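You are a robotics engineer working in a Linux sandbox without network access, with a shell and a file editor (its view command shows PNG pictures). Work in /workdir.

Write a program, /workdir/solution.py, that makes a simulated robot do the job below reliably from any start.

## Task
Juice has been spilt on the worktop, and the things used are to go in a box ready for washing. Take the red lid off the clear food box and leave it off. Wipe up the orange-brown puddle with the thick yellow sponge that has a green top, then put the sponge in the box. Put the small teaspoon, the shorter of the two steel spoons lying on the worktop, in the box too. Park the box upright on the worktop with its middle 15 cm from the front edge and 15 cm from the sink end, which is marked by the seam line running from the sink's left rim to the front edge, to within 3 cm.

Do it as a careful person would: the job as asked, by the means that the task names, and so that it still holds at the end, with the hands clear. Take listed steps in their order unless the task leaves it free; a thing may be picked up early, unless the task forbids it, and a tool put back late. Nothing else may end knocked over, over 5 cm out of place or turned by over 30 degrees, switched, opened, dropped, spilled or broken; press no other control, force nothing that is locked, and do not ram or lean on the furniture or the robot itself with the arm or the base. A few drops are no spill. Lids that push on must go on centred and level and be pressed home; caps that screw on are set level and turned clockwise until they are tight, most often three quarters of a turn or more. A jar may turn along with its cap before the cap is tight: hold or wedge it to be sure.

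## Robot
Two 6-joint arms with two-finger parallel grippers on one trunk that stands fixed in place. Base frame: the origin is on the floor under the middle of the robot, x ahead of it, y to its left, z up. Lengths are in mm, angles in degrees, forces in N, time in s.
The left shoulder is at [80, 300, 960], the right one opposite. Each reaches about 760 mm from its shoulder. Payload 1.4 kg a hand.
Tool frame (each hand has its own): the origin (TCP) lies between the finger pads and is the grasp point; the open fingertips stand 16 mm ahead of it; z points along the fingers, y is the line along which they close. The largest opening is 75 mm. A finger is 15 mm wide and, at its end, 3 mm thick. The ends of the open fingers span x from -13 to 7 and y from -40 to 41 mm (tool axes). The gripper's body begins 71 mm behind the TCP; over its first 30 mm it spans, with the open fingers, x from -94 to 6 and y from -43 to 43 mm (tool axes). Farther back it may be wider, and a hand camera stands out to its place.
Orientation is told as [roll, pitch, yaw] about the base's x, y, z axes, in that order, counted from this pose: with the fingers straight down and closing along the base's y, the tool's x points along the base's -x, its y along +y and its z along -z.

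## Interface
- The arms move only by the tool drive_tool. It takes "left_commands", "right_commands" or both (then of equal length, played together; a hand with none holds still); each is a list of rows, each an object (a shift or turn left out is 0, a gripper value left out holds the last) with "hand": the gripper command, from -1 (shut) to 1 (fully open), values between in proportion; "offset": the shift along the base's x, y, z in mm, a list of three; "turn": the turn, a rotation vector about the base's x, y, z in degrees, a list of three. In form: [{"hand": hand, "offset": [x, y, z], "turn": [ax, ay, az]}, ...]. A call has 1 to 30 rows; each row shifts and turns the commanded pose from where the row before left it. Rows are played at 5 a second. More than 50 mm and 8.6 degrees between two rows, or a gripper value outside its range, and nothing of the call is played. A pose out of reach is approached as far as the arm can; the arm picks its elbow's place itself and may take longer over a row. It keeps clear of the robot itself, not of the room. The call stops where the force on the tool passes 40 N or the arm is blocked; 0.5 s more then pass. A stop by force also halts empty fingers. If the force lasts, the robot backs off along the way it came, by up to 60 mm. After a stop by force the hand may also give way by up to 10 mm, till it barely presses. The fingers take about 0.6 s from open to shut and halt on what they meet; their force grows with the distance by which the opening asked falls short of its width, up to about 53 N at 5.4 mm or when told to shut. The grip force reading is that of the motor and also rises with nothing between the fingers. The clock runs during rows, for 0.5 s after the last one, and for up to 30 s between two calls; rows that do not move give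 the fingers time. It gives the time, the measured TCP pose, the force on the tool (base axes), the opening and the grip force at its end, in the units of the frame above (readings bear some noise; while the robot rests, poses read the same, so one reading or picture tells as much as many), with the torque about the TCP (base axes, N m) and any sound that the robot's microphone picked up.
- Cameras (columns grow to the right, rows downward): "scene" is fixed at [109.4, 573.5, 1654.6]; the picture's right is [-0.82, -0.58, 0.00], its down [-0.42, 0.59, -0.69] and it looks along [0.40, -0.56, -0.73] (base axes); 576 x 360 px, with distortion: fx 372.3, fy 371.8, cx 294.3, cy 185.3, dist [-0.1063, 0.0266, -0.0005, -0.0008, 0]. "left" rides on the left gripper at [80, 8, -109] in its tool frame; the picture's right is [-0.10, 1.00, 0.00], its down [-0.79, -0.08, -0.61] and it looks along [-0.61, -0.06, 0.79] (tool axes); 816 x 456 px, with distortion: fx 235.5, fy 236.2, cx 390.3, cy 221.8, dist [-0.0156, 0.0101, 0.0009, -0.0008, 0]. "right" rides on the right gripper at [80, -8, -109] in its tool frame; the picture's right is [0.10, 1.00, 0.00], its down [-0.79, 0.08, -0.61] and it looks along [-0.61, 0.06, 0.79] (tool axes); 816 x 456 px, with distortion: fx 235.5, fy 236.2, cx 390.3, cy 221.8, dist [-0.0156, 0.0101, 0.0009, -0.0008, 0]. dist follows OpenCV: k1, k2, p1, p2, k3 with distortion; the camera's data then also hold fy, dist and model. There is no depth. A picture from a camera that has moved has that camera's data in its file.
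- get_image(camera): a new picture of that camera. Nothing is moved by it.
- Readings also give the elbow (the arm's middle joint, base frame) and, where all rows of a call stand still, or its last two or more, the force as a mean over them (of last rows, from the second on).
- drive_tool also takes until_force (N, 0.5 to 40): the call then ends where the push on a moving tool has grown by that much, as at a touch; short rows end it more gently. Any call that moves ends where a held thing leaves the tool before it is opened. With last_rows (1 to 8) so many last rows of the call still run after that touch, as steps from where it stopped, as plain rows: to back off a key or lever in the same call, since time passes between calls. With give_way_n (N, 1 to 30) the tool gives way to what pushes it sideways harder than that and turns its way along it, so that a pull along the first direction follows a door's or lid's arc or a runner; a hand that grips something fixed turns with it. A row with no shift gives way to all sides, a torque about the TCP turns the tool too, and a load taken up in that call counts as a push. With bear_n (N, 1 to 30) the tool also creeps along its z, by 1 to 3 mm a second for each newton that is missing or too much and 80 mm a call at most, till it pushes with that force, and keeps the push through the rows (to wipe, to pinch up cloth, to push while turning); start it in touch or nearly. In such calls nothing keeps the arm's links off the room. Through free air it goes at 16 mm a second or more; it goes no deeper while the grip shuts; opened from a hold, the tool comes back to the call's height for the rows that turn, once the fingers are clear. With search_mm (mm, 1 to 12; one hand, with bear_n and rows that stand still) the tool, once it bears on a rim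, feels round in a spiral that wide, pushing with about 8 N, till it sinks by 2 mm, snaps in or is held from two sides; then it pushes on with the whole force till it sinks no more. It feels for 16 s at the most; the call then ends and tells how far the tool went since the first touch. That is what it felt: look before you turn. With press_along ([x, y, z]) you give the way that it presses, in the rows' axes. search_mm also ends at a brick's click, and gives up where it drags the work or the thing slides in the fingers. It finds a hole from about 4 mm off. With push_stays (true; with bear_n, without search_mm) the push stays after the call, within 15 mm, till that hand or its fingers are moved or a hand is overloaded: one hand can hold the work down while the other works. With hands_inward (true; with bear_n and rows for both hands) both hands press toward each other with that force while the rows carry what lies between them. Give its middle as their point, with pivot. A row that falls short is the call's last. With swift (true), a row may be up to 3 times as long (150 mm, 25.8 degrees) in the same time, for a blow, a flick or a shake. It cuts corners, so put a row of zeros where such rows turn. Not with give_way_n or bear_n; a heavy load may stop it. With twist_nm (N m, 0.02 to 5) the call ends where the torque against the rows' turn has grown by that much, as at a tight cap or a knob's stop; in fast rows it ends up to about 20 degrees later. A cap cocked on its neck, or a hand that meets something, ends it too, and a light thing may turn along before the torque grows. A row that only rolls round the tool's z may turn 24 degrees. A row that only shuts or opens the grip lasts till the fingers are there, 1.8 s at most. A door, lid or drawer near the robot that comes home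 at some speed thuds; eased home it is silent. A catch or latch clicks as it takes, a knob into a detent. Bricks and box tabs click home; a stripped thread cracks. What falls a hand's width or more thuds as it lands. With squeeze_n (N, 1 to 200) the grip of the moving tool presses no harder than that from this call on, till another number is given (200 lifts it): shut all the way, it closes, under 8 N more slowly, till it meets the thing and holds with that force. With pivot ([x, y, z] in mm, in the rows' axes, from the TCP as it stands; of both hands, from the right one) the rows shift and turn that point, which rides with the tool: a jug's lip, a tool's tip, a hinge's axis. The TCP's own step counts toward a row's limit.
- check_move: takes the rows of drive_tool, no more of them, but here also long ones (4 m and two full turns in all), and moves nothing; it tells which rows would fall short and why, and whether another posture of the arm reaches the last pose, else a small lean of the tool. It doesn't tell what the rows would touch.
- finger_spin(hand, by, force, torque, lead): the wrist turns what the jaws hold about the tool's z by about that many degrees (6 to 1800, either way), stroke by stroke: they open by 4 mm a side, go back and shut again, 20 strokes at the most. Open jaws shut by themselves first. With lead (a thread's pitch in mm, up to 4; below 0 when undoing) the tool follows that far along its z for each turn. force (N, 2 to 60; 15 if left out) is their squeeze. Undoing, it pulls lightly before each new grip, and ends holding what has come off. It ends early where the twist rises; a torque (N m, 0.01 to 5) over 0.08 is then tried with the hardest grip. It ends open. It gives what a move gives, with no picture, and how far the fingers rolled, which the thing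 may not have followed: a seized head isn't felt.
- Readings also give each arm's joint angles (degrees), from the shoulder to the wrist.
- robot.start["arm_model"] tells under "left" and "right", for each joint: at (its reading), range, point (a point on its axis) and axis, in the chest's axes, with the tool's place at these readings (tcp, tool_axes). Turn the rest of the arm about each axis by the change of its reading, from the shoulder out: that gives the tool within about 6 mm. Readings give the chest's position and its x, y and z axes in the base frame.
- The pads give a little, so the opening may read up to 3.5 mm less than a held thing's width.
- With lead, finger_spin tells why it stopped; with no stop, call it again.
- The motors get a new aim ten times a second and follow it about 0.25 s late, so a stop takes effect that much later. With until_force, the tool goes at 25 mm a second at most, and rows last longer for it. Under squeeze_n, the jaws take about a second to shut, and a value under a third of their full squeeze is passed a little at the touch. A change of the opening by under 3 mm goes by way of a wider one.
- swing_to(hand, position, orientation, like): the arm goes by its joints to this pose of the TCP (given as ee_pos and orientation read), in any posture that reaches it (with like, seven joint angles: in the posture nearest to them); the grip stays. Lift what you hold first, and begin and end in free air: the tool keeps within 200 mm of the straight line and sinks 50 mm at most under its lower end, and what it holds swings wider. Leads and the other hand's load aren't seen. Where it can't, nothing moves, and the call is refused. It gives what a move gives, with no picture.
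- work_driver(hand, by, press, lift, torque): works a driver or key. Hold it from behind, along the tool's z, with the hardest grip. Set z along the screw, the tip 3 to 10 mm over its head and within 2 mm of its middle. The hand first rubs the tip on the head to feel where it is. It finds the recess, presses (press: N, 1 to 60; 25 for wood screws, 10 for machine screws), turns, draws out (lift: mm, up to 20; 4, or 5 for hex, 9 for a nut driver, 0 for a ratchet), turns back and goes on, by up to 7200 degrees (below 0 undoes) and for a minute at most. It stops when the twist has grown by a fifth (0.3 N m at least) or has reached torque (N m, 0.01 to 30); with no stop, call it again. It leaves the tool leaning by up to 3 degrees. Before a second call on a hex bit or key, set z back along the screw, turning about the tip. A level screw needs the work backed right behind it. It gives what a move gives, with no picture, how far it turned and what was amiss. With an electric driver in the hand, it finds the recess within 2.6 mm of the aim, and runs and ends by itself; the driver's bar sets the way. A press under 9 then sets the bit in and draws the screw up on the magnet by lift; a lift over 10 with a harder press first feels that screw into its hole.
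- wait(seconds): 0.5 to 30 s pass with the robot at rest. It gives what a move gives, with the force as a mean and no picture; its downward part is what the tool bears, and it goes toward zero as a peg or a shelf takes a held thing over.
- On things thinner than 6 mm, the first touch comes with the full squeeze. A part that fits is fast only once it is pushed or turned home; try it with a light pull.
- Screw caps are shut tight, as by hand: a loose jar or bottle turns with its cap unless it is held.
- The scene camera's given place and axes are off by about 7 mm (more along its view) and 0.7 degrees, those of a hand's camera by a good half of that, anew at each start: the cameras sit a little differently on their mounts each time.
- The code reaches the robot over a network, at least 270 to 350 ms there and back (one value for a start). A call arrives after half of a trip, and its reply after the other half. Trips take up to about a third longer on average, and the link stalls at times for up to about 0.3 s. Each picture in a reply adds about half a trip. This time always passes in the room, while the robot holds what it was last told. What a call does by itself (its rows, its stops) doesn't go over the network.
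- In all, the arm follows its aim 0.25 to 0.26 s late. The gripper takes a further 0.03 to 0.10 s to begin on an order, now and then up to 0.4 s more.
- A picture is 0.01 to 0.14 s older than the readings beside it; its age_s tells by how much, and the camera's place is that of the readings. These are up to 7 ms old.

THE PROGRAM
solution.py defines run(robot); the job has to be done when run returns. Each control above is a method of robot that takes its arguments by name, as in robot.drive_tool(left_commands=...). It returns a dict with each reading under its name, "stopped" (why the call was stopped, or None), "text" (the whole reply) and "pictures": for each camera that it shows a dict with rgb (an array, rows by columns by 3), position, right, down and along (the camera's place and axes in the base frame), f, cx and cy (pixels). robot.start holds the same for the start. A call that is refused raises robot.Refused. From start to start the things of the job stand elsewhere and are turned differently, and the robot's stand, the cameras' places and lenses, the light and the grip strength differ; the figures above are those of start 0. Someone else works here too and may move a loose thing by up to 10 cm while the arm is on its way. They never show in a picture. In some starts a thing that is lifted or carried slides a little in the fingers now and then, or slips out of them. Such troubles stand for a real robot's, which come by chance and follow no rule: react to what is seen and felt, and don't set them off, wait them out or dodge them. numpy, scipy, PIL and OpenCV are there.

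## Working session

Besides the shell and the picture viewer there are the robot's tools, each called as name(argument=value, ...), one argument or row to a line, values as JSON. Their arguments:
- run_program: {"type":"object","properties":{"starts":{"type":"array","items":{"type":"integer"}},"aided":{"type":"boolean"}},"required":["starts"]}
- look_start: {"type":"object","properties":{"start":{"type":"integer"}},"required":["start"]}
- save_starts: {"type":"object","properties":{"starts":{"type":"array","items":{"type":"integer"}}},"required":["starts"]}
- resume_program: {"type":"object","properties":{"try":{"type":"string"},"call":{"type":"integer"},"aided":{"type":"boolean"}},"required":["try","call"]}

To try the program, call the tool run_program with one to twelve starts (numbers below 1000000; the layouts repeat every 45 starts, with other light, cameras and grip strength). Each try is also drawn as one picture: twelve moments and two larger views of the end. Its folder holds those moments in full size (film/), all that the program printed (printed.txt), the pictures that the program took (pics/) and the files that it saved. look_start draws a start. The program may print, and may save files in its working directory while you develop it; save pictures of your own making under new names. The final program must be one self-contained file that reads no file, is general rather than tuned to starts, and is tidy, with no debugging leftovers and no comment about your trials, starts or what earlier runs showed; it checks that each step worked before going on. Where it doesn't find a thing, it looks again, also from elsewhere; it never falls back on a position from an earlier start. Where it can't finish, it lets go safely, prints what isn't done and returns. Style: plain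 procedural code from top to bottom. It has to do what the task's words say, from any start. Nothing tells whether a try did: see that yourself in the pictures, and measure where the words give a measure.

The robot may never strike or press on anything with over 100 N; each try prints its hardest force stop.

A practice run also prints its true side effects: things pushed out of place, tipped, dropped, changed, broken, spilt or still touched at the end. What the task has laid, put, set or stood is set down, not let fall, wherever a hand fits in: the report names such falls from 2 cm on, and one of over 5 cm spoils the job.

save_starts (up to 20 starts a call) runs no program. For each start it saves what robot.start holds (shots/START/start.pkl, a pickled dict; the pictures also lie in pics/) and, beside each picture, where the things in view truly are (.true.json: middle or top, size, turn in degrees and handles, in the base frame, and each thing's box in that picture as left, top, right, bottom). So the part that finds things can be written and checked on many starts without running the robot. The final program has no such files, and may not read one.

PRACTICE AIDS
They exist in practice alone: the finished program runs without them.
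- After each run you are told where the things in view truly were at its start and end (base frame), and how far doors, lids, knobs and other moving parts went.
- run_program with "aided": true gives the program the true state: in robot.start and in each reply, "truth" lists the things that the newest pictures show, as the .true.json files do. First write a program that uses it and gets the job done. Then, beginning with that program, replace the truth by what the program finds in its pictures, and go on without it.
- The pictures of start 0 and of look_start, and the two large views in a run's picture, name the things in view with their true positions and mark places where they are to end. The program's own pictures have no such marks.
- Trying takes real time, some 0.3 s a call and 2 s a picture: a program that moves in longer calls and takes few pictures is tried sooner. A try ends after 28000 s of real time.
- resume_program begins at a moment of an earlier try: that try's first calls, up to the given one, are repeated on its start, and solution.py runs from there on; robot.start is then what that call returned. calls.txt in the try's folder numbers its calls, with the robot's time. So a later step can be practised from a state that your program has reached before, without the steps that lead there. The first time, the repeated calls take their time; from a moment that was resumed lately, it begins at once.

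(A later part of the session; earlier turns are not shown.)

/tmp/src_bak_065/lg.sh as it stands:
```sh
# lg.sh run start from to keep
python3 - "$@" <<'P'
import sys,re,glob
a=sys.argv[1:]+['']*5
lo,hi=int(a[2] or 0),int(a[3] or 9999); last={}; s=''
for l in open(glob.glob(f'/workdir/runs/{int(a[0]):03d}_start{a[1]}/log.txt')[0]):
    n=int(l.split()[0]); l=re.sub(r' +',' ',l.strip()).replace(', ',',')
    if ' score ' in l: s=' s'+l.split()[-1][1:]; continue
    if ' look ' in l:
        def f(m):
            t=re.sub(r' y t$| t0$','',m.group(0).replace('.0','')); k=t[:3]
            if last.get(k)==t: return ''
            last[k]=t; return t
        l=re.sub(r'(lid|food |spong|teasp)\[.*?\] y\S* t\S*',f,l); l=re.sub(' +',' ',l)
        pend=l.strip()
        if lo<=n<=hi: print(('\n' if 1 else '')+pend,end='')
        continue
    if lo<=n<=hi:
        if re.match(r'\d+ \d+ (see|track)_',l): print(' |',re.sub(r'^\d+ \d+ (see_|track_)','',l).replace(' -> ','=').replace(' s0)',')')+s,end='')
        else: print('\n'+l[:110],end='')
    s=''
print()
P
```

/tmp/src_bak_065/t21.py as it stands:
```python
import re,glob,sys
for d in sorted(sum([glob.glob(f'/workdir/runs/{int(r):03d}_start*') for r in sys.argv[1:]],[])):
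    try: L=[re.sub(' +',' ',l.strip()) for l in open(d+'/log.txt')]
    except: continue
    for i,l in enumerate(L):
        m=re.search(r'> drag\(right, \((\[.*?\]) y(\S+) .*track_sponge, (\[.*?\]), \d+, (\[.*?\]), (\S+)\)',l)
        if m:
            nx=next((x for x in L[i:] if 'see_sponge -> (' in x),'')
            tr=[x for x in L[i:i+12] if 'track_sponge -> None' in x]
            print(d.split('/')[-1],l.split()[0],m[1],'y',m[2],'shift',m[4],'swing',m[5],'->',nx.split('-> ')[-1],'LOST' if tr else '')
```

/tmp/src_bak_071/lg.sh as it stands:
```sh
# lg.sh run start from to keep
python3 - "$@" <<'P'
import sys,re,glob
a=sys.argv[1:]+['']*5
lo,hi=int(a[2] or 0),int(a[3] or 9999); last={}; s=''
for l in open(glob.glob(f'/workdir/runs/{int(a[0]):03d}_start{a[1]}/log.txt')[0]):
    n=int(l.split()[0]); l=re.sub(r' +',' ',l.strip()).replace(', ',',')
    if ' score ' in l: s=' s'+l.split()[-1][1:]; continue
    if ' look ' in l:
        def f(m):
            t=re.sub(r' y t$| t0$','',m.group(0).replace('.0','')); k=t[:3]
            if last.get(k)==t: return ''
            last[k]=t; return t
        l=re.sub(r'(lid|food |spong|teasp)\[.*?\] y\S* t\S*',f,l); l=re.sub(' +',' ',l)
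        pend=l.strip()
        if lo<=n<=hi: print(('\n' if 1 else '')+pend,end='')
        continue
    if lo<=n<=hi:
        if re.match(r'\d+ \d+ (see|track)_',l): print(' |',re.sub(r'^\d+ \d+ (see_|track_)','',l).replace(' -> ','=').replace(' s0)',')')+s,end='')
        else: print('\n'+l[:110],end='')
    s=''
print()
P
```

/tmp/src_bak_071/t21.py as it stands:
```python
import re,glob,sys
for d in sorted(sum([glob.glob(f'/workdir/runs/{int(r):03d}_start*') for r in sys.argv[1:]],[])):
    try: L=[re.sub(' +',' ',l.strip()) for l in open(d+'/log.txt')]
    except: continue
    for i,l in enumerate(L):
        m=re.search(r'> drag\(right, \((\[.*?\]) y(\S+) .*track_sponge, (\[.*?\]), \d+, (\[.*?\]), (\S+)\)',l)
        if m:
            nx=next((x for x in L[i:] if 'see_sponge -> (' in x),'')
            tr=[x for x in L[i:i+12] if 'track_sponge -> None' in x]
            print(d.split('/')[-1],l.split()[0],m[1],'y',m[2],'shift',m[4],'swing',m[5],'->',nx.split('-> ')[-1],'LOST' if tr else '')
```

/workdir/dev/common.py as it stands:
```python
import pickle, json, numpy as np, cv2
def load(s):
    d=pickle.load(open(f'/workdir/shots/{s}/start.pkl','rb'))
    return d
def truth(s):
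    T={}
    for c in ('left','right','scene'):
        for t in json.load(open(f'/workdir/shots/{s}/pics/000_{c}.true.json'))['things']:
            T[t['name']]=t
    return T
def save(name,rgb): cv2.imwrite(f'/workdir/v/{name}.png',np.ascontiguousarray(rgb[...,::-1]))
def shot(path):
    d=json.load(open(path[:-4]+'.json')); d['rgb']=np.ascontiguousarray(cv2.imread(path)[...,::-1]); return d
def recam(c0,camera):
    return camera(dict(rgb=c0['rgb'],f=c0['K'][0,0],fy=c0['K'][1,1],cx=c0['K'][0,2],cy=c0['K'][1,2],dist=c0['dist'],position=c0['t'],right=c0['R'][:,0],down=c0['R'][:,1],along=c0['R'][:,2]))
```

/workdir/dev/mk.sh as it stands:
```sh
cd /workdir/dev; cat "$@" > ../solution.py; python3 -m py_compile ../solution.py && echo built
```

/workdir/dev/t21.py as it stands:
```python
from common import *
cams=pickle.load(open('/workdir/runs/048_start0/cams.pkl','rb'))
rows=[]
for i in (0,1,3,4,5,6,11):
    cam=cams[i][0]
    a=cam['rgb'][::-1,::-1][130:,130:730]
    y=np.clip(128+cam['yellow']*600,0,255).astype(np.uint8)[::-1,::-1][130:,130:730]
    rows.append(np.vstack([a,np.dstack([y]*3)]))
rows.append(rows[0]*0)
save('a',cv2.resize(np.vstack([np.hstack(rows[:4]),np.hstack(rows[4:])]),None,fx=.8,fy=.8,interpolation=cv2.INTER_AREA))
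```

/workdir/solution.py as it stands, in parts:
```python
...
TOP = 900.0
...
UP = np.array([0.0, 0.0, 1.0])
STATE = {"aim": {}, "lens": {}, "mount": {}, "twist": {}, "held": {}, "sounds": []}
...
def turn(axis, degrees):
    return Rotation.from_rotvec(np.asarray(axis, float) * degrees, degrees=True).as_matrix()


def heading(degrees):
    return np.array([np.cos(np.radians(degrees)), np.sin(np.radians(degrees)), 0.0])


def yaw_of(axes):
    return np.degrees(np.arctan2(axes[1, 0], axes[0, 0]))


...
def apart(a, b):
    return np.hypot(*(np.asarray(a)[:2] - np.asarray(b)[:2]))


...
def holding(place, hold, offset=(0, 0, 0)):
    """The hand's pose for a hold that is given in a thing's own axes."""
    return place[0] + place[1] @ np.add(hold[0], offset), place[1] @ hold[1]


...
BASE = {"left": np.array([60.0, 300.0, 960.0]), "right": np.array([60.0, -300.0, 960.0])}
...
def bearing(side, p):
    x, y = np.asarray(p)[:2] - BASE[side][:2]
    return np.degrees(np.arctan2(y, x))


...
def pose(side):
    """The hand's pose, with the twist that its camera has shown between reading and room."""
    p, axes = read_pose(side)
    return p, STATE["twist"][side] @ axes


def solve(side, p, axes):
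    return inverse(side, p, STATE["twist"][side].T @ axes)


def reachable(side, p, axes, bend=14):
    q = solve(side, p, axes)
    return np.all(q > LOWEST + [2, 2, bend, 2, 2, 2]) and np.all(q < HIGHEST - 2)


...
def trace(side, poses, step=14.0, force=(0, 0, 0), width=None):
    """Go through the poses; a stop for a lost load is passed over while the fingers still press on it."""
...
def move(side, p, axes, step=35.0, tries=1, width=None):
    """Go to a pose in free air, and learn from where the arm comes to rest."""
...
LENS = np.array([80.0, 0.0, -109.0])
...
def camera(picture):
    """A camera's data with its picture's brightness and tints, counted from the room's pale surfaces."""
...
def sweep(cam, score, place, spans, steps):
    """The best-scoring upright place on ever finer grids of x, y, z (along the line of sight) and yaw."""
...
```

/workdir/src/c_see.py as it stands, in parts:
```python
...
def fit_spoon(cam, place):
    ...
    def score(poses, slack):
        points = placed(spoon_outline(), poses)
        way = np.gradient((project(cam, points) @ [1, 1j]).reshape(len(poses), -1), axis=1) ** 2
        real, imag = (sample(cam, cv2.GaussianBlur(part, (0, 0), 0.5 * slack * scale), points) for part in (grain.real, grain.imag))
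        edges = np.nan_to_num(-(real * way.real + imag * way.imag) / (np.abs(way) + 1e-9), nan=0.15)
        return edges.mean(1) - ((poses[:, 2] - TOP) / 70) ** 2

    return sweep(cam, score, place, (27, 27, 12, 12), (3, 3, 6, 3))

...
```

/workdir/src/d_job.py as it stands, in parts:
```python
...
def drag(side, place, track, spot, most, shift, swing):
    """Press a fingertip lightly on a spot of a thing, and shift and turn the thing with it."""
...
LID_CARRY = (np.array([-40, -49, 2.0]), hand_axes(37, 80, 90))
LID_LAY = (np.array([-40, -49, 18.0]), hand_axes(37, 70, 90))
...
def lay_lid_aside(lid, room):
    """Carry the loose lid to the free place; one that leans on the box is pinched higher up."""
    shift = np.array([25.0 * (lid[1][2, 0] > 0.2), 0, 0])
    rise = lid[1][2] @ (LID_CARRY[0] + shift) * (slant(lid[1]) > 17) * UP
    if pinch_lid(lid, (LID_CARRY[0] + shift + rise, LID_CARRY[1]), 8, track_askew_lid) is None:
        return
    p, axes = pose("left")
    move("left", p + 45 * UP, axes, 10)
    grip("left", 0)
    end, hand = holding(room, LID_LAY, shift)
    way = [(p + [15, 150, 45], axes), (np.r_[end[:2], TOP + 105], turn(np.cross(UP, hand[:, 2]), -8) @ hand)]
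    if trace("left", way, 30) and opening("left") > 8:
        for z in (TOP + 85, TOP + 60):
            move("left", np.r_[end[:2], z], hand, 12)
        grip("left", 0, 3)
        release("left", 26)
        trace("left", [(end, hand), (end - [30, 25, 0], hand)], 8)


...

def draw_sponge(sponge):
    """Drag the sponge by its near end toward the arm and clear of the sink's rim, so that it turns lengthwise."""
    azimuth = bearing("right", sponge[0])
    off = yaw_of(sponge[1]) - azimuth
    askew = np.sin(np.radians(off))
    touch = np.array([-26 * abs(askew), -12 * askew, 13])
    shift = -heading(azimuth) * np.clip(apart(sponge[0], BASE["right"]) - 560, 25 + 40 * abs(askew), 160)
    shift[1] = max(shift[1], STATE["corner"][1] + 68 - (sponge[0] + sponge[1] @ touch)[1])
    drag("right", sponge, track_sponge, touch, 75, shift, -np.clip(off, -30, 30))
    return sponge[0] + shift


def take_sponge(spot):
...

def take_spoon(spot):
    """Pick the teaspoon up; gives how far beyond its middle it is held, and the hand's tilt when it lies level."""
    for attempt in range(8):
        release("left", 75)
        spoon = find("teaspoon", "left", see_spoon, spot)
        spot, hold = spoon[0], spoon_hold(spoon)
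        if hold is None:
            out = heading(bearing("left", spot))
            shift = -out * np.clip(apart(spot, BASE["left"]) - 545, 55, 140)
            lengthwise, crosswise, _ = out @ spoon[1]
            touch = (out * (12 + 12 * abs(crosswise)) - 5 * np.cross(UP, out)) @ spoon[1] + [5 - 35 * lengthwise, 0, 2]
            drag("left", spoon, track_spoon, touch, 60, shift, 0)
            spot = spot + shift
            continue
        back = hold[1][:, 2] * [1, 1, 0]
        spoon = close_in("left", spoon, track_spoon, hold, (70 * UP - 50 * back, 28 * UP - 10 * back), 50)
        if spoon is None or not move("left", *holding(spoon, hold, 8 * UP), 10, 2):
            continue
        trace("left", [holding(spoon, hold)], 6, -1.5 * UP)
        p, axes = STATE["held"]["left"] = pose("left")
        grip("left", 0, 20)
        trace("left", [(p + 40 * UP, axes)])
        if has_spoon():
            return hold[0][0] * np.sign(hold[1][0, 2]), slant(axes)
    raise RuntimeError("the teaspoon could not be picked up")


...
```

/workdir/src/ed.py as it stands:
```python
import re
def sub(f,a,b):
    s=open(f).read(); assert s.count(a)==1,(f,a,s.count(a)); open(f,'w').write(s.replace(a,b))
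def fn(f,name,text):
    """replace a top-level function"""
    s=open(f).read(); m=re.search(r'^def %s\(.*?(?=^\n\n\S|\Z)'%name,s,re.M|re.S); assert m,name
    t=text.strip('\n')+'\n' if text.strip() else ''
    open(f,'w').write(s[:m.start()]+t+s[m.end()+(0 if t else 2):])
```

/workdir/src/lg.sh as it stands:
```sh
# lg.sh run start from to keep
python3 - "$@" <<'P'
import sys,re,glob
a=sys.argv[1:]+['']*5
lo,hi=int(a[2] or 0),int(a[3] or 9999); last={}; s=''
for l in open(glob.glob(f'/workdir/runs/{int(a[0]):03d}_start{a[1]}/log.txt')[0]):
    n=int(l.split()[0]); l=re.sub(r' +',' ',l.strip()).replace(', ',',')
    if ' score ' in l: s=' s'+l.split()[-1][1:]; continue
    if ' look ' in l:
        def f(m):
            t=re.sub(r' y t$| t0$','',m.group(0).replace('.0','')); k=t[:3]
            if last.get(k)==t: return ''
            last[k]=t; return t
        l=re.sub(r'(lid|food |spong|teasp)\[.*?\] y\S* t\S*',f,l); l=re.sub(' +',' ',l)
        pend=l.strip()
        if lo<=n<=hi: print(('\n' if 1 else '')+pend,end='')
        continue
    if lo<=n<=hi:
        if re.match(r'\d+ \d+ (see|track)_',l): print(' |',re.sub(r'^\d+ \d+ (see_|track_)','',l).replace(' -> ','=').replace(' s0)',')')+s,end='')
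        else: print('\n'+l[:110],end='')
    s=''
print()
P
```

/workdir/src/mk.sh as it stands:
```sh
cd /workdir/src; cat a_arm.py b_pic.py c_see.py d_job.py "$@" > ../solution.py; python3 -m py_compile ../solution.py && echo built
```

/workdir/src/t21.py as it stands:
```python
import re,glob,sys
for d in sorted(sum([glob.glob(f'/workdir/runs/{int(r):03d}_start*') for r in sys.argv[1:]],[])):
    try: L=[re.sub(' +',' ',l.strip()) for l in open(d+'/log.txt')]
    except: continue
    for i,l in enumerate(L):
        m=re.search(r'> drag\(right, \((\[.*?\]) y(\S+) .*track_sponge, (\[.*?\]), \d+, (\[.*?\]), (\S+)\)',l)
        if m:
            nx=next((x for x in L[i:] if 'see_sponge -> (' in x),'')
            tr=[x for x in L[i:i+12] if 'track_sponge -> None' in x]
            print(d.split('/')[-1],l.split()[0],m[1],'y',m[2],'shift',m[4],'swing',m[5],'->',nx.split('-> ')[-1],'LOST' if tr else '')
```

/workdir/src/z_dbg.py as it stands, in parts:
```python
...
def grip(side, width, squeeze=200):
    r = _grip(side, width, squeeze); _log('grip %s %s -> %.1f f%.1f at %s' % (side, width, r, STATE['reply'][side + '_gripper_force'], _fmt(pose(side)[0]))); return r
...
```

resume_program(
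  try="076_start121",
  call=92,
  aided=true,
)

```text
start 121: the program ran to its end; ended at 156 s after 7 calls; force stops 0; side effects: food box/cap is still touched; sponge was laid on the spill, not wiped over it; picture: runs/077_start121/film.png
truly, at the start (base frame, mm): food box middle [570.0, 50.0, 930.0], turned 0.0 degrees; sponge middle [656.0, -117.0, 916.0]; teaspoon middle [676.0, 253.0, 907.0], turned -75.0 degrees; worktop top [710.0, 520.0, 900.0], turned -90.0 degrees; scouring pad middle [480.0, 400.0, 905.0]; top kitchen drawer middle [572.0, 85.0, 777.0], slid to 0.0 (shut 0.0, open 475.0); lid middle [570.0, 50.0, 959.0], turned 0.0 degrees; second kitchen drawer middle [572.0, 85.0, 634.0], slid to 0.0 (shut 0.0, open 475.0)
truly, at the end (base frame, mm): food box middle [511.0, 64.0, 930.0], turned -26.0 degrees; sponge middle [656.0, -117.0, 916.0]; teaspoon middle [676.0, 253.0, 907.0], turned -75.0 degrees; worktop top [710.0, 520.0, 900.0], turned -90.0 degrees; lid middle [468.0, 235.0, 997.0], turned -38.0 degrees; scouring pad middle [480.0, 400.0, 905.0]; top kitchen drawer middle [572.0, 85.0, 777.0], slid to 0.0 (shut 0.0, open 475.0); plain spoon middle [706.0, 442.0, 905.0], turned -2.0 degrees; second kitchen drawer middle [572.0, 85.0, 634.0], slid to 0.0 (shut 0.0, open 475.0)
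truly, parts that move: top kitchen drawer slides from 0 (shut) to 475 (open) mm: 0 at the start, 0 to 0 on the way, 0 at the end; second kitchen drawer slides from 0 (shut) to 475 (open) mm: 0 at the start, 0 to 0 on the way, 0 at the end
```

```bash
cd /workdir/src; sh lg.sh 077 121; python3 sh.py 077 121 93,94,97,98 2 1.0
```

```text
93 150 look left [401,68,1009] lid[452,85,991] y-38 t20 food [500,51,930] y-36 spong[656,-117,916] teasp[676,253,907] y-75
94 150 look right [402,-376,1086]
95 150 look scene
97 154 look left [416,216,1012] lid[468,235,997] y-38 t19 food [511,64,930] y-26
98 154 look right [403,-376,1086]
99 154 look scene
4
```

View /workdir/v/a.png

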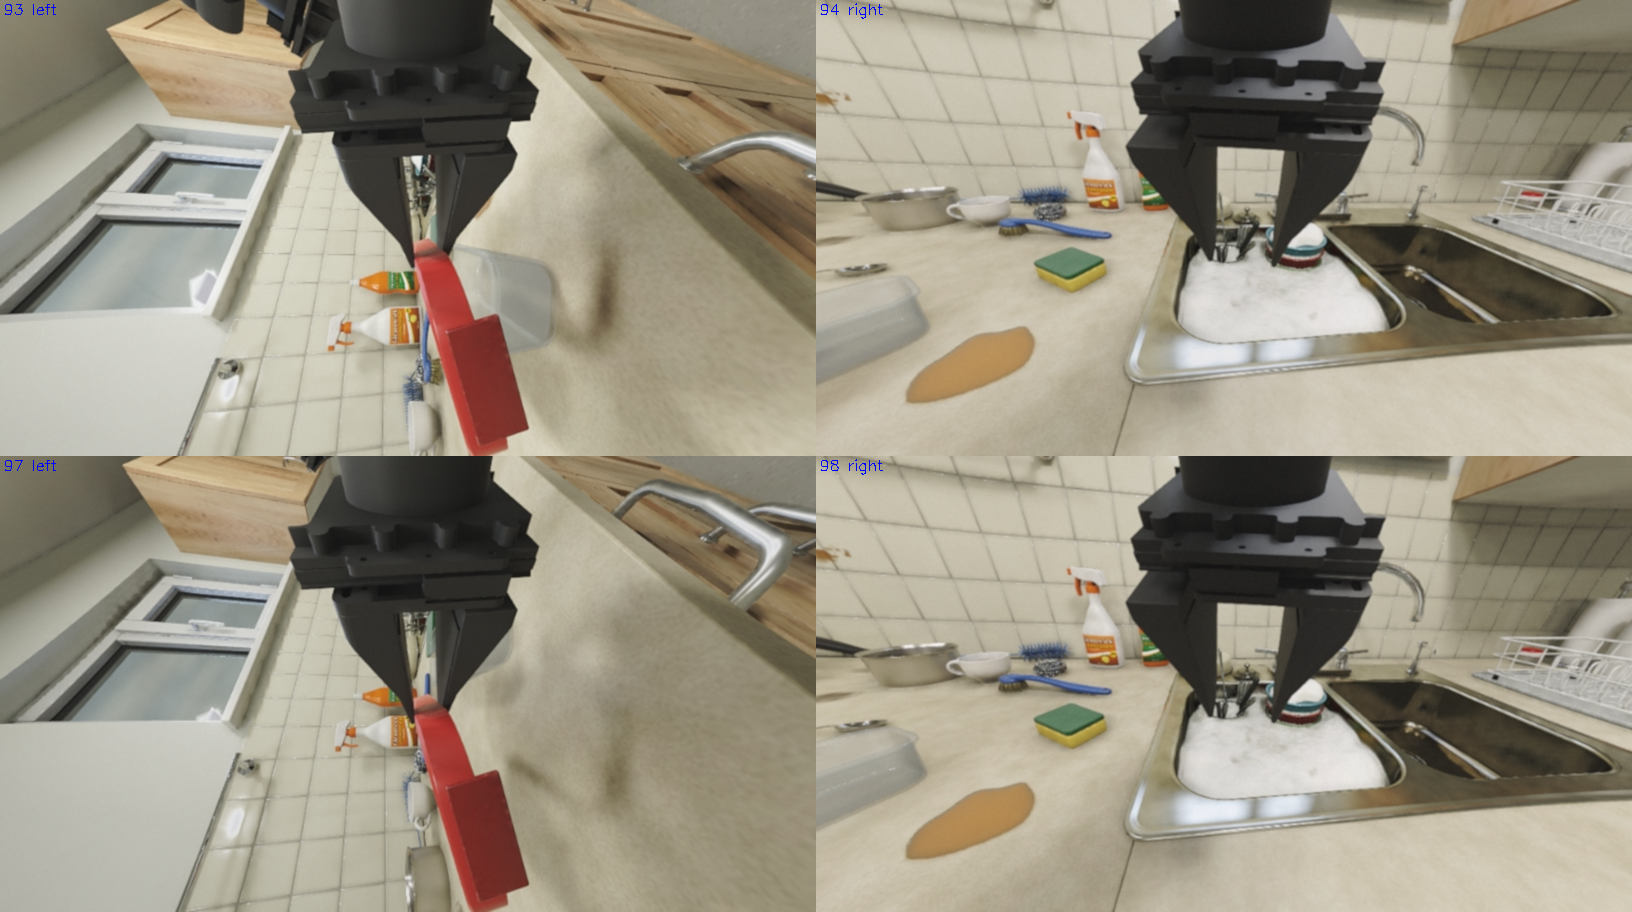

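```bash
cd /workdir/src; sh lg.sh 076 105 40 66;  grep -E "^(5[0-9]|6[0-2]) " ../runs/076_start105/joints.txt | cut -c1-200| sed 's/read.*\] p/p/'; grep -h "force on the tool" ../runs/06[4-7]*/log.txt ../runs/075*/log.txt | cut -c1-80
```

```text
42 62 grip left 0 -> 16.0 f54.4 at [427,19,982]
42 62 pinch_lid -> ([478,48,977] y-35 s0)
43 66 > peel_lid(([478,48,977] y-35 s0))
45 69 look right [441,-9,1073] lid[507,90,950] y-38 t81 food [490,68,945] y-38 t81 | tipped_lid=([503,85,961] y-37 s76) s.93
48 72 look right [466,34,1031] lid[507,90,949] y-38 t81 | tipped_lid=([505,86,959] y-37 s76) s.98
51 75 look right [470,38,1008] | tipped_lid=([505,87,956] y-38 s76) s.95
58 85 !! ['left'] heard: pop
58 85 !! ['left'] stopped in row 1 (right hand): the force on the tool passed its limit at 40 N (the readings 
64 99 grip left 50 -> 49.6 f0.1 at [427,21,994]
65 101 pop_lid -> ([478,48,977] y-35 s0)
65 101 > shift_lid(([478,48,977] y-35 s0))
50 right rows 1 aim [28.4 26.2 83.  26.5 22.2 67.8] q [28.6 25.9 83.7 26.3 22.4 68.1] p [470, 38, 1008] F [-7, -2, -3]
52 right rows 9 aim [28.3 33.  88.6 34.8 18.5 62.9] q [28.3 27.6 84.8 26.6 23.5 65.3] p [465, 35, 985] F [-3, -2, 13]
53 left rows 2 aim [-22.4   4.2 107.   10.6  -7.8  10.6] q [-23.4   4.  107.3  10.8  -8.7  13.3] p [484, 100, 1026] F [1, -5, -2]
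54 left rows 2 aim [-21.4   4.2 106.9  10.1  -5.2  11.3] q [-23.1   4.  107.4  10.8  -8.7  13.1] p [485, 102, 1026] F [-6, -4, -2]
55 left rows 1 aim [-20.7   4.3 106.9   9.8  -3.5  11.8] q [-22.8   4.1 107.2  10.9  -8.7  12.9] p [486, 104, 1026] F [-7, -4, -1]
56 left rows 1 aim [-20.1   4.3 106.8   9.4  -1.8  12.2] q [-22.6   4.1 107.3  10.7  -8.6  12.7] p [487, 106, 1026] F [-6, -5, -2]
57 left rows 1 aim [-19.4   4.3 106.8   9.1  -0.1  12.7] q [-22.2   4.1 107.4  10.7  -8.3  12.4] p [489, 109, 1026] F [-8, -6, -3]
58 left rows 1 aim [-18.7   4.3 106.7   8.8   1.7  13.1] q [-18.5   4.  107.3  10.4   0.1  12.9] p [510, 161, 1027] F [-1, 0, 0]
59 left rows 6 aim [-26.7   3.5 108.1  10.3  -4.   14.5] q [-26.4   4.2 107.4   9.8  -4.   14.5] p [483, 89, 1027] F [2, 0, 2]
60 right rows 8 aim [28.3 26.3 83.6 22.2 25.7 66.1] q [28.3 27.6 84.  24.7 24.5 65.3] p [470, 41, 996] F [2, 0, -2]
61 right rows 5 aim [24.1 14.5 87.8 35.7 27.6 61.7] q [24.2 15.  87.9 36.4 26.6 61.7] p [433, -12, 1050] F [-5, 0, -4]
62 right rows 9 aim [-12.9   3.6  76.1  70.4   1.6  -2.4] q [-12.5   3.1  78.1  69.6   1.3  -2. ] p [398, -372, 1089] F [3, 0, 2]
```

```bash
cd /workdir/src; sh lg.sh 076 96 118 185 | cut -c1-210; sh lg.sh 076 114 118 172 | cut -c1-210
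```

```text
118 201 grip left 30 -> 29.9 f0.1 at [431,46,962]
122 206 look left [402,38,1042] food [444,9,930] y16 | box=([441,13,934] y16) s.43
122 206 put_box -> ([441,13,934] y16 s0)
123 212 > wipe_puddle([[495,-147,900],arr(2572,3)])
123 212 > take_sponge([655,-177,900])
124 214 grip right 75 -> 75.0 f0.1 at [403,-373,1090]
126 215 look right [501,-207,1080] | sponge=([693,-168,921] y-36) s.94
126 215 > drag(right,([693,-168,921] y-36 s0),track_sponge,[-19,9,13],75,[-85,-18,0],30.00)
129 221 look right [633,-161,1014] | sponge=([694,-169,929] y-37) s.00
132 224 look right [674,-154,972] | sponge=([695,-168,928] y-37) s.00
136 234 grip right 75 -> 75.0 f0.0 at [587,-174,967]
139 238 look right [498,-209,1067] spong[621,-142,948] | sponge=None s.57
141 242 look right [386,-132,1130] | sponge=([626,-142,946] y65 s90) s.91
141 242 > topple_sponge(([626,-142,946] y65 s90))
145 253 grip right 75 -> 75.0 f0.0 at [643,-132,982]
148 257 look right [518,-173,1071] spong[679,-119,916] | sponge=([674,-119,923] y21) s.95
148 257 > drag(right,([674,-119,923] y21 s0),track_sponge,[-2,-1,13],75,[-77,-23,0],-4.86)
150 262 look right [621,-134,1020] | sponge=([683,-121,925] y21) s.99
153 265 look right [671,-126,968] | sponge=([681,-121,924] y19) s.97
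157 274 grip right 75 -> 74.5 f0.1 at [600,-146,979]
160 279 look right [489,-173,1069] spong[607,-143,916] | sponge=([602,-142,923] y17) s.94
163 283 look right [567,-152,995] | sponge=([601,-143,924] y17) s.00
166 286 look right [590,-145,962] | sponge=([603,-141,920] y17) s.93
171 294 !! ['right'] stopped in row 2 (right hand): the held thing left the tool; the commanded pose is now th
172 295 !! ['right'] stopped in row 2 (right hand): the held thing left the tool; the commanded pose is now th
173 296 grip right 28 -> 29.4 f12.8 at [605,-141,930]
175 298 look right [604,-140,979] spong[610,-141,966]
175 298 sits_level -> True
175 298 take_sponge -> ([0,0,10] y180 s42)
178 302 look right [459,-160,1073] spong[463,-160,1062] | juice=[arr(2773,3)]
178 302 sits_level -> True
178 302 > wipe(arr(2773,3))

121 206 look left [448,86,1043] food [492,72,930] y18 | box=([488,67,940] y19) s.48
121 206 put_box -> ([488,67,940] y19 s0)
122 212 > wipe_puddle([[548,-93,900],arr(2637,3)])
122 212 > take_sponge([708,-123,900])
123 214 grip right 75 -> 75.0 f0.1 at [402,-373,1090]
125 216 look right [497,-180,1085] | sponge=([711,-70,923] y156) s.91
125 216 > drag(right,([711,-70,923] y-24 s0),track_sponge,[-18,8,13],75,[-122,-43,0],30.00)
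127 220 look right [652,-75,1019] | sponge=([700,-69,934] y-23) s.00
130 223 look right [678,-58,981] | sponge=([701,-68,933] y-23) s.99
134 233 grip right 75 -> 75.0 f0.1 at [554,-104,967]
137 237 look right [481,-152,1070] spong[641,-62,947] | sponge=None
139 240 look right [418,-97,1115] | sponge=([646,-56,949] y122 s90) s.89
139 240 > topple_sponge(([646,-56,949] y122 s90))
143 252 grip right 75 -> 75.0 f0.0 at [661,-43,989]
146 257 look right [498,-120,1080] spong[690,-23,916] | sponge=([693,-19,925] y40) s.90
146 257 > drag(right,([693,-19,925] y40 s0),track_sponge,[-7,-3,13],75,[-121,-54,0],-15.66)
148 261 look right [643,-43,1023] | sponge=([689,-21,931] y38) s.99
151 265 look right [678,-31,979] | sponge=([689,-16,931] y39) s.98
155 275 grip right 75 -> 75.0 f0.0 at [559,-76,984]
158 280 look right [469,-115,1070] spong[577,-75,916] | sponge=([571,-73,928] y24) s.90
161 284 look right [536,-89,1002] | sponge=([571,-73,928] y23) s.98
164 287 look right [559,-77,969] | sponge=([572,-72,925] y23) s.93
168 293 !! ['right'] stopped in row 2 (right hand): the held thing left the tool; the commanded pose is now th
169 295 grip right 28 -> 28.7 f9.7 at [575,-71,941]
171 296 look right [575,-72,991] spong[580,-73,968]
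171 296 sits_level -> True
171 296 take_sponge -> ([0,0,10] y180 s42)
```

```bash
cd /workdir/src; grep -c topple_sponge ../runs/0[567][0-9]_*/log.txt | grep -v ":0"; ls -d ../runs/06[0-7]_* ../runs/07[56]_* | wc -l; python3 t21.py 65 66 67 75 76 | cut -c1-170; grep -E "^(13[1-6]) " ../runs/076_start96/joints.txt | cut -c1-200| sed 's/read.*\] p/p/'
```

```text
../runs/052_start60/log.txt:1
../runs/055_start25/log.txt:1
../runs/055_start3/log.txt:1
../runs/058_start3/log.txt:1
../runs/064_start18/log.txt:1
../runs/067_start96/log.txt:1
../runs/076_start114/log.txt:1
../runs/076_start96/log.txt:1
46
065_start26 198 [669, -139, 937] y 98 shift [-67, -18, 0] swing -30.00 -> ([614, -156, 939] y-85 s7) 
065_start26 210 [614, -156, 939] y 95 shift [-62, -16, 0] swing -30.00 -> ([591, -159, 937] y-83 s7) 
065_start26 221 [591, -159, 937] y 97 shift [-62, -17, 0] swing -30.00 -> ([569, -150, 929] y105 s0) 
065_start26 233 [569, -150, 929] y 105 shift [-62, -18, 0] swing -30.00 -> ([523, -154, 930] y-78 s0) 
065_start26 245 [523, -154, 930] y 102 shift [-62, -20, 0] swing -30.00 -> ([489, -153, 928] y100 s0) 
065_start26 256 [489, -153, 928] y 100 shift [-61, -21, 0] swing -30.00 -> ([462, -146, 928] y-70 s0) 
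065_start26 268 [462, -146, 928] y 110 shift [-61, -23, 0] swing -30.00 -> ([416, -153, 928] y107 s0) 
065_start26 280 [416, -153, 928] y 107 shift [-60, -25, 0] swing -30.00 ->  
065_start34 206 [645, -196, 913] y 93 shift [-64, -11, 0] swing -30.00 -> ([598, -208, 913] y61 s0) 
065_start34 219 [598, -208, 913] y 61 shift [-56, -10, 0] swing -30.00 -> ([556, -220, 917] y33 s0) 
065_start37 131 [642, -165, 919] y 90 shift [-62, -14, 0] swing -30.00 -> ([596, -179, 919] y56 s0) 
065_start38 149 [661, -207, 920] y -68 shift [-63, -10, 0] swing 30.00 -> ([621, -210, 921] y141 s0) 
065_start38 162 [621, -210, 921] y -39 shift [-54, -9, 0] swing 30.00 -> ([622, -206, 920] y147 s0) 
065_start44 132 [639, -190, 930] y 82 shift [-62, -12, 0] swing -30.00 -> ([592, -208, 927] y53 s0) 
066_start26 123 [669, -138, 939] y 102 shift [-68, 11, 0] swing -30.00 -> ([631, -134, 932] y65 s0) 
066_start26 135 [631, -134, 932] y 65 shift [-53, 6, 0] swing -30.00 -> ([589, -140, 931] y30 s0) 
066_start38 124 [661, -207, 922] y -71 shift [-64, -10, 0] swing 30.00 -> ([621, -212, 920] y141 s0) 
066_start38 136 [621, -212, 920] y -39 shift [-54, -8, 0] swing 30.00 -> ([610, -196, 920] y172 s0) 
066_start44 128 [637, -190, 928] y 82 shift [-62, 13, 0] swing -30.00 -> ([595, -188, 926] y48 s0) 
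067_start101 132 [640, -169, 919] y 64 shift [-55, -12, 0] swing -30.00 -> ([599, -191, 920] y26 s0) 
067_start90 126 [666, -162, 916] y -58 shift [-61, -14, 0] swing 30.00 -> ([628, -161, 919] y160 s0) 
067_start91 127 [670, -118, 926] y -46 shift [-73, -22, 0] swing 30.00 -> ([605, -120, 927] y168 s0) 
067_start92 125 [612, -187, 928] y 71 shift [-58, 10, 0] swing -30.00 -> ([570, -191, 926] y34 s0) 
067_start95 136 [649, -136, 919] y -1 shift [-50, -14, 0] swing 16.90 -> ([605, -141, 919] y18 s0) 
067_start96 122 [692, -168, 920] y -38 shift [-84, -18, 0] swing 30.00 -> ([626, -140, 947] y-76 s90) 
067_start96 142 [677, -123, 922] y 19 shift [-78, -23, 0] swing -2.82 -> ([599, -143, 922] y-164 s0) 
067_start98 123 [764, -43, 927] y 12 shift [-150, -55, 0] swing 7.67 -> ([606, -99, 931] y23 s0) 
075_start91 129 [671, -118, 926] y -46 shift [-74, -22, 0] swing 30.00 -> ([610, -118, 926] y-7 s0) 
076_start103 139 [679, -222, 921] y 95 shift [-64, -8, 0] swing -30.00 -> ([629, -229, 919] y66 s0) 
076_start103 152 [629, -229, 919] y 66 shift [-59, -1, 0] swing -30.00 -> ([583, -237, 919] y34 s0) 
076_start104 135 [701, -247, 917] y -73 shift [-83, -7, 0] swing 30.00 -> ([640, -242, 918] y136 s0) 
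076_start104 148 [640, -242, 918] y -44 shift [-55, -6, 0] swing 30.00 -> ([635, -237, 918] y145 s0) 
076_start104 161 [635, -237, 918] y -35 shift [-51, -6, 0] swing 30.00 -> ([635, -233, 918] y148 s0) 
076_start105 134 [618, -86, 919] y -61 shift [-60, -23, 0] swing 30.00 -> ([575, -94, 920] y153 s0) 
076_start105 147 [575, -94, 920] y -27 shift [-51, -20, 0] swing 30.00 -> ([536, -91, 922] y12 s0) 
076_start106 123 [658, -124, 926] y 78 shift [-61, -18, 0] swing -30.00 -> ([610, -149, 927] y43 s0) 
076_start110 131 [821, -195, 916] y 7 shift [-158, -11, 0] swing 1.37 -> ([664, -209, 921] y8 s0) 
076_start114 125 [711, -70, 923] y -24 shift [-122, -43, 0] swing 30.00 -> ([646, -56, 949] y122 s90) 
076_start114 146 [693, -19, 925] y 40 shift [-121, -54, 0] swing -15.66 -> ([571, -73, 928] y24 s0) 
076_start118 127 [671, -131, 923] y 62 shift [-72, -2, 0] swing -30.00 -> ([612, -144, 923] y-154 s0) 
076_start125 122 [665, -149, 917] y 32 shift [-61, -3, 0] swing -17.72 -> ([610, -157, 920] y13 s0) 
076_start94 129 [629, -55, 922] y 103 shift [-59, -25, 0] swing -30.00 -> ([586, -79, 923] y72 s0) 
076_start94 141 [586, -79, 923] y 72 shift [-51, -21, 0] swing -30.00 -> ([541, -109, 933] y-144 s5) 
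076_start95 135 [648, -136, 919] y -0 shift [-49, -14, 0] swing 15.92 -> ([607, -139, 920] y17 s0) 
076_start96 126 [693, -168, 921] y -36 shift [-85, -18, 0] swing 30.00 -> ([626, -142, 946] y65 s90) 
076_start96 148 [674, -119, 923] y 21 shift [-77, -23, 0] swing -4.86 -> ([602, -142, 923] y17 s0) 
131 right rows 1 aim [ 8.4 46.2 59.2 31.2  3.8 91.8] q [ 8.5 45.7 59.  30.7  3.4 91.7] p [674, -154, 972] F [-7, 1, 0]
133 right rows 5 aim [ 8.9 47.7 64.2 27.4  2.5 91.6] q [ 8.8 46.6 62.5 27.1  3.  91.9] p [673, -152, 947] F [-4, -1, 3]
134 right rows 12 aim [ 1.  37.1 79.2 27.9 28.3 62.2] q [ 1.3 37.9 78.7 27.7 27.9 63. ] p [587, -175, 936] F [8, -1, 0]
135 right rows 3 aim [ 1.1 36.  73.3 34.1 28.3 62.6] q [ 1.5 36.5 74.1 33.7 27.8 63.1] p [587, -174, 966] F [-4, 0, -3]
136 right rows 2 aim [ 1.1 36.  73.3 34.1 28.3 62.6] q [ 1.4 36.6 73.6 34.2 27.9 63.1] p [587, -174, 967] F [-1, 0, -2]
```

```bash
cd /workdir/src; cat > /tmp/e1.py <<'EOF'
import sys; sys.path.insert(0,'/workdir/src')
from ed import *
fn('d_job.py','draw_sponge','''def draw_sponge(sponge):
    """Drag the sponge toward the arm and clear of the sink's rim; drawn by its near end it turns lengthwise, and tips if drawn far."""
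    azimuth = bearing("right", sponge[0])
    off = yaw_of(sponge[1]) - azimuth
    skew = np.sin(np.radians(off))
    touch = np.array([-26 * abs(skew), -12 * skew, 13])
    length = max(25 + 40 * abs(skew), min(apart(sponge[0], BASE["right"]) - 560, 160 - 150 * abs(skew)))
    shift = -length * heading(azimuth)
    shift[1] = max(shift[1], STATE["corner"][1] + 68 - (sponge[0] + sponge[1] @ touch)[1])
    drag("right", sponge, track_sponge, touch, 75, shift, -np.clip(off, -30, 30))
    return sponge[0] + shift
''')
sub('d_job.py','''    move("left", p + 45 * UP, axes, 10)
    grip("left", 0)
    end, hand = holding(room, LID_LAY, shift)
    way = [(p + [15, 150, 45], axes), (np.r_''','''    move("left", p + 45 * UP, axes, 10)
    grip("left", 0)
    end, hand = holding(room, LID_LAY, shift)
    way = [(p + 85 * UP, axes), (p + [15, 170, 85], axes), (np.r_''')
sub('d_job.py','''        if spoon is None or not move("left", *holding(spoon, hold, 8 * UP), 10, 2):
            continue
        trace("left", [holding(spoon, hold)], 6, -1.5 * UP)
''','''        if spoon is None or not touch_down(spoon, hold):
            continue
''')
sub('d_job.py','''def take_spoon(spot):''','''def touch_down(spoon, hold):
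    """Set the open fingers on the worktop astride the teaspoon; if they meet it early, the spoon lies nearer to the camera."""
    sight = pose("left")[0] + pose("left")[1] @ LENS - spoon[0]
    for attempt in range(2):
        if not move("left", *holding(spoon, hold, 8 * UP), 10, 2):
            return False
        trace("left", [holding(spoon, hold)], 6, -1.5 * UP)
        early = pose("left")[0][2] - holding(spoon, hold)[0][2]
        if early < 13:
            return True
        spoon = spoon[0] + sight * early / sight[2], spoon[1]
    return False


def take_spoon(spot):''')
sub('c_see.py','''        return edges.mean(1) - ((poses[:, 2] - TOP) / 70) ** 2

    return sweep(cam, score, place, (27, 27, 12, 12), (3, 3, 6, 3))''','''        return edges.mean(1) - ((poses[:, 2] - TOP - 4) / 80) ** 2

    return sweep(cam, score, place, (27, 27, 24, 12), (3, 3, 6, 3))''')
EOF
python3 /tmp/e1.py; sh mk.sh z_dbg.py; python3 - <<'EOF'
import sys; sys.path.insert(0,'/workdir')
from solution import *
STATE['twist']['left']=np.eye(3)
for bx,by in ((492,0),(492,105),(492,55),(500,120)):
  for yaw in (-25,-32,-40):
    lid=np.array([bx,by,963.])-55*heading(yaw),turn(UP,yaw)
    p,a=holding(lid,LID_CARRY)
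    print(bx,by,yaw,[ (reachable('left',q,a)) for q in (p,p+85*UP,p+[15,170,85])], solve('left',p+[15,170,85],a).round())
EOF
```

```text
built
492 0 -25 [np.True_, np.True_, np.True_] [-48.  -6. 138. -22.  59.  73.]
492 0 -32 [np.True_, np.True_, np.True_] [-45. -13. 145. -27.  49.  78.]
492 0 -40 [np.True_, np.True_, np.True_] [-39. -20. 151. -28.  35.  83.]
492 105 -25 [np.True_, np.True_, np.True_] [-29. -23. 152. -26.  41.  81.]
492 105 -32 [np.True_, np.True_, np.True_] [-22. -29. 156. -25.  27.  85.]
492 105 -40 [np.True_, np.True_, np.True_] [-12. -35. 158. -24.   9.  88.]
492 55 -25 [np.True_, np.True_, np.True_] [-40. -15. 146. -25.  51.  78.]
492 55 -32 [np.True_, np.True_, np.True_] [-34. -22. 152. -27.  39.  82.]
492 55 -40 [np.True_, np.True_, np.True_] [-26. -29. 156. -26.  23.  86.]
500 120 -25 [np.True_, np.True_, np.True_] [-25. -23. 152. -27.  36.  83.]
500 120 -32 [np.True_, np.True_, np.True_] [-17. -29. 156. -26.  22.  86.]
500 120 -40 [np.True_, np.True_, np.True_] [ -7. -33. 157. -25.   4.  89.]
```

```bash
cd /workdir/src; python3 -m pyflakes ../solution.py 2>&1 | head; python3 - <<'EOF'
import ast,builtins
src=open('/workdir/solution.py').read(); t=ast.parse(src)
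names={n.id for n in ast.walk(t) if isinstance(n,ast.Name) and isinstance(n.ctx,ast.Store)}|{n.name for n in ast.walk(t) if isinstance(n,(ast.FunctionDef,ast.ClassDef))}|{a.arg for n in ast.walk(t) if isinstance(n,ast.arguments) for a in n.args+[x for x in (n.vararg,n.kwarg) if x]}|{(a.asname or a.name) for n in ast.walk(t) if isinstance(n,(ast.Import,ast.ImportFrom)) for a in n.names}|set(dir(builtins))
print({n.id for n in ast.walk(t) if isinstance(n,ast.Name)}-names)
EOF
```

```text
python3.13: No module named pyflakes
{'trouble'}
```

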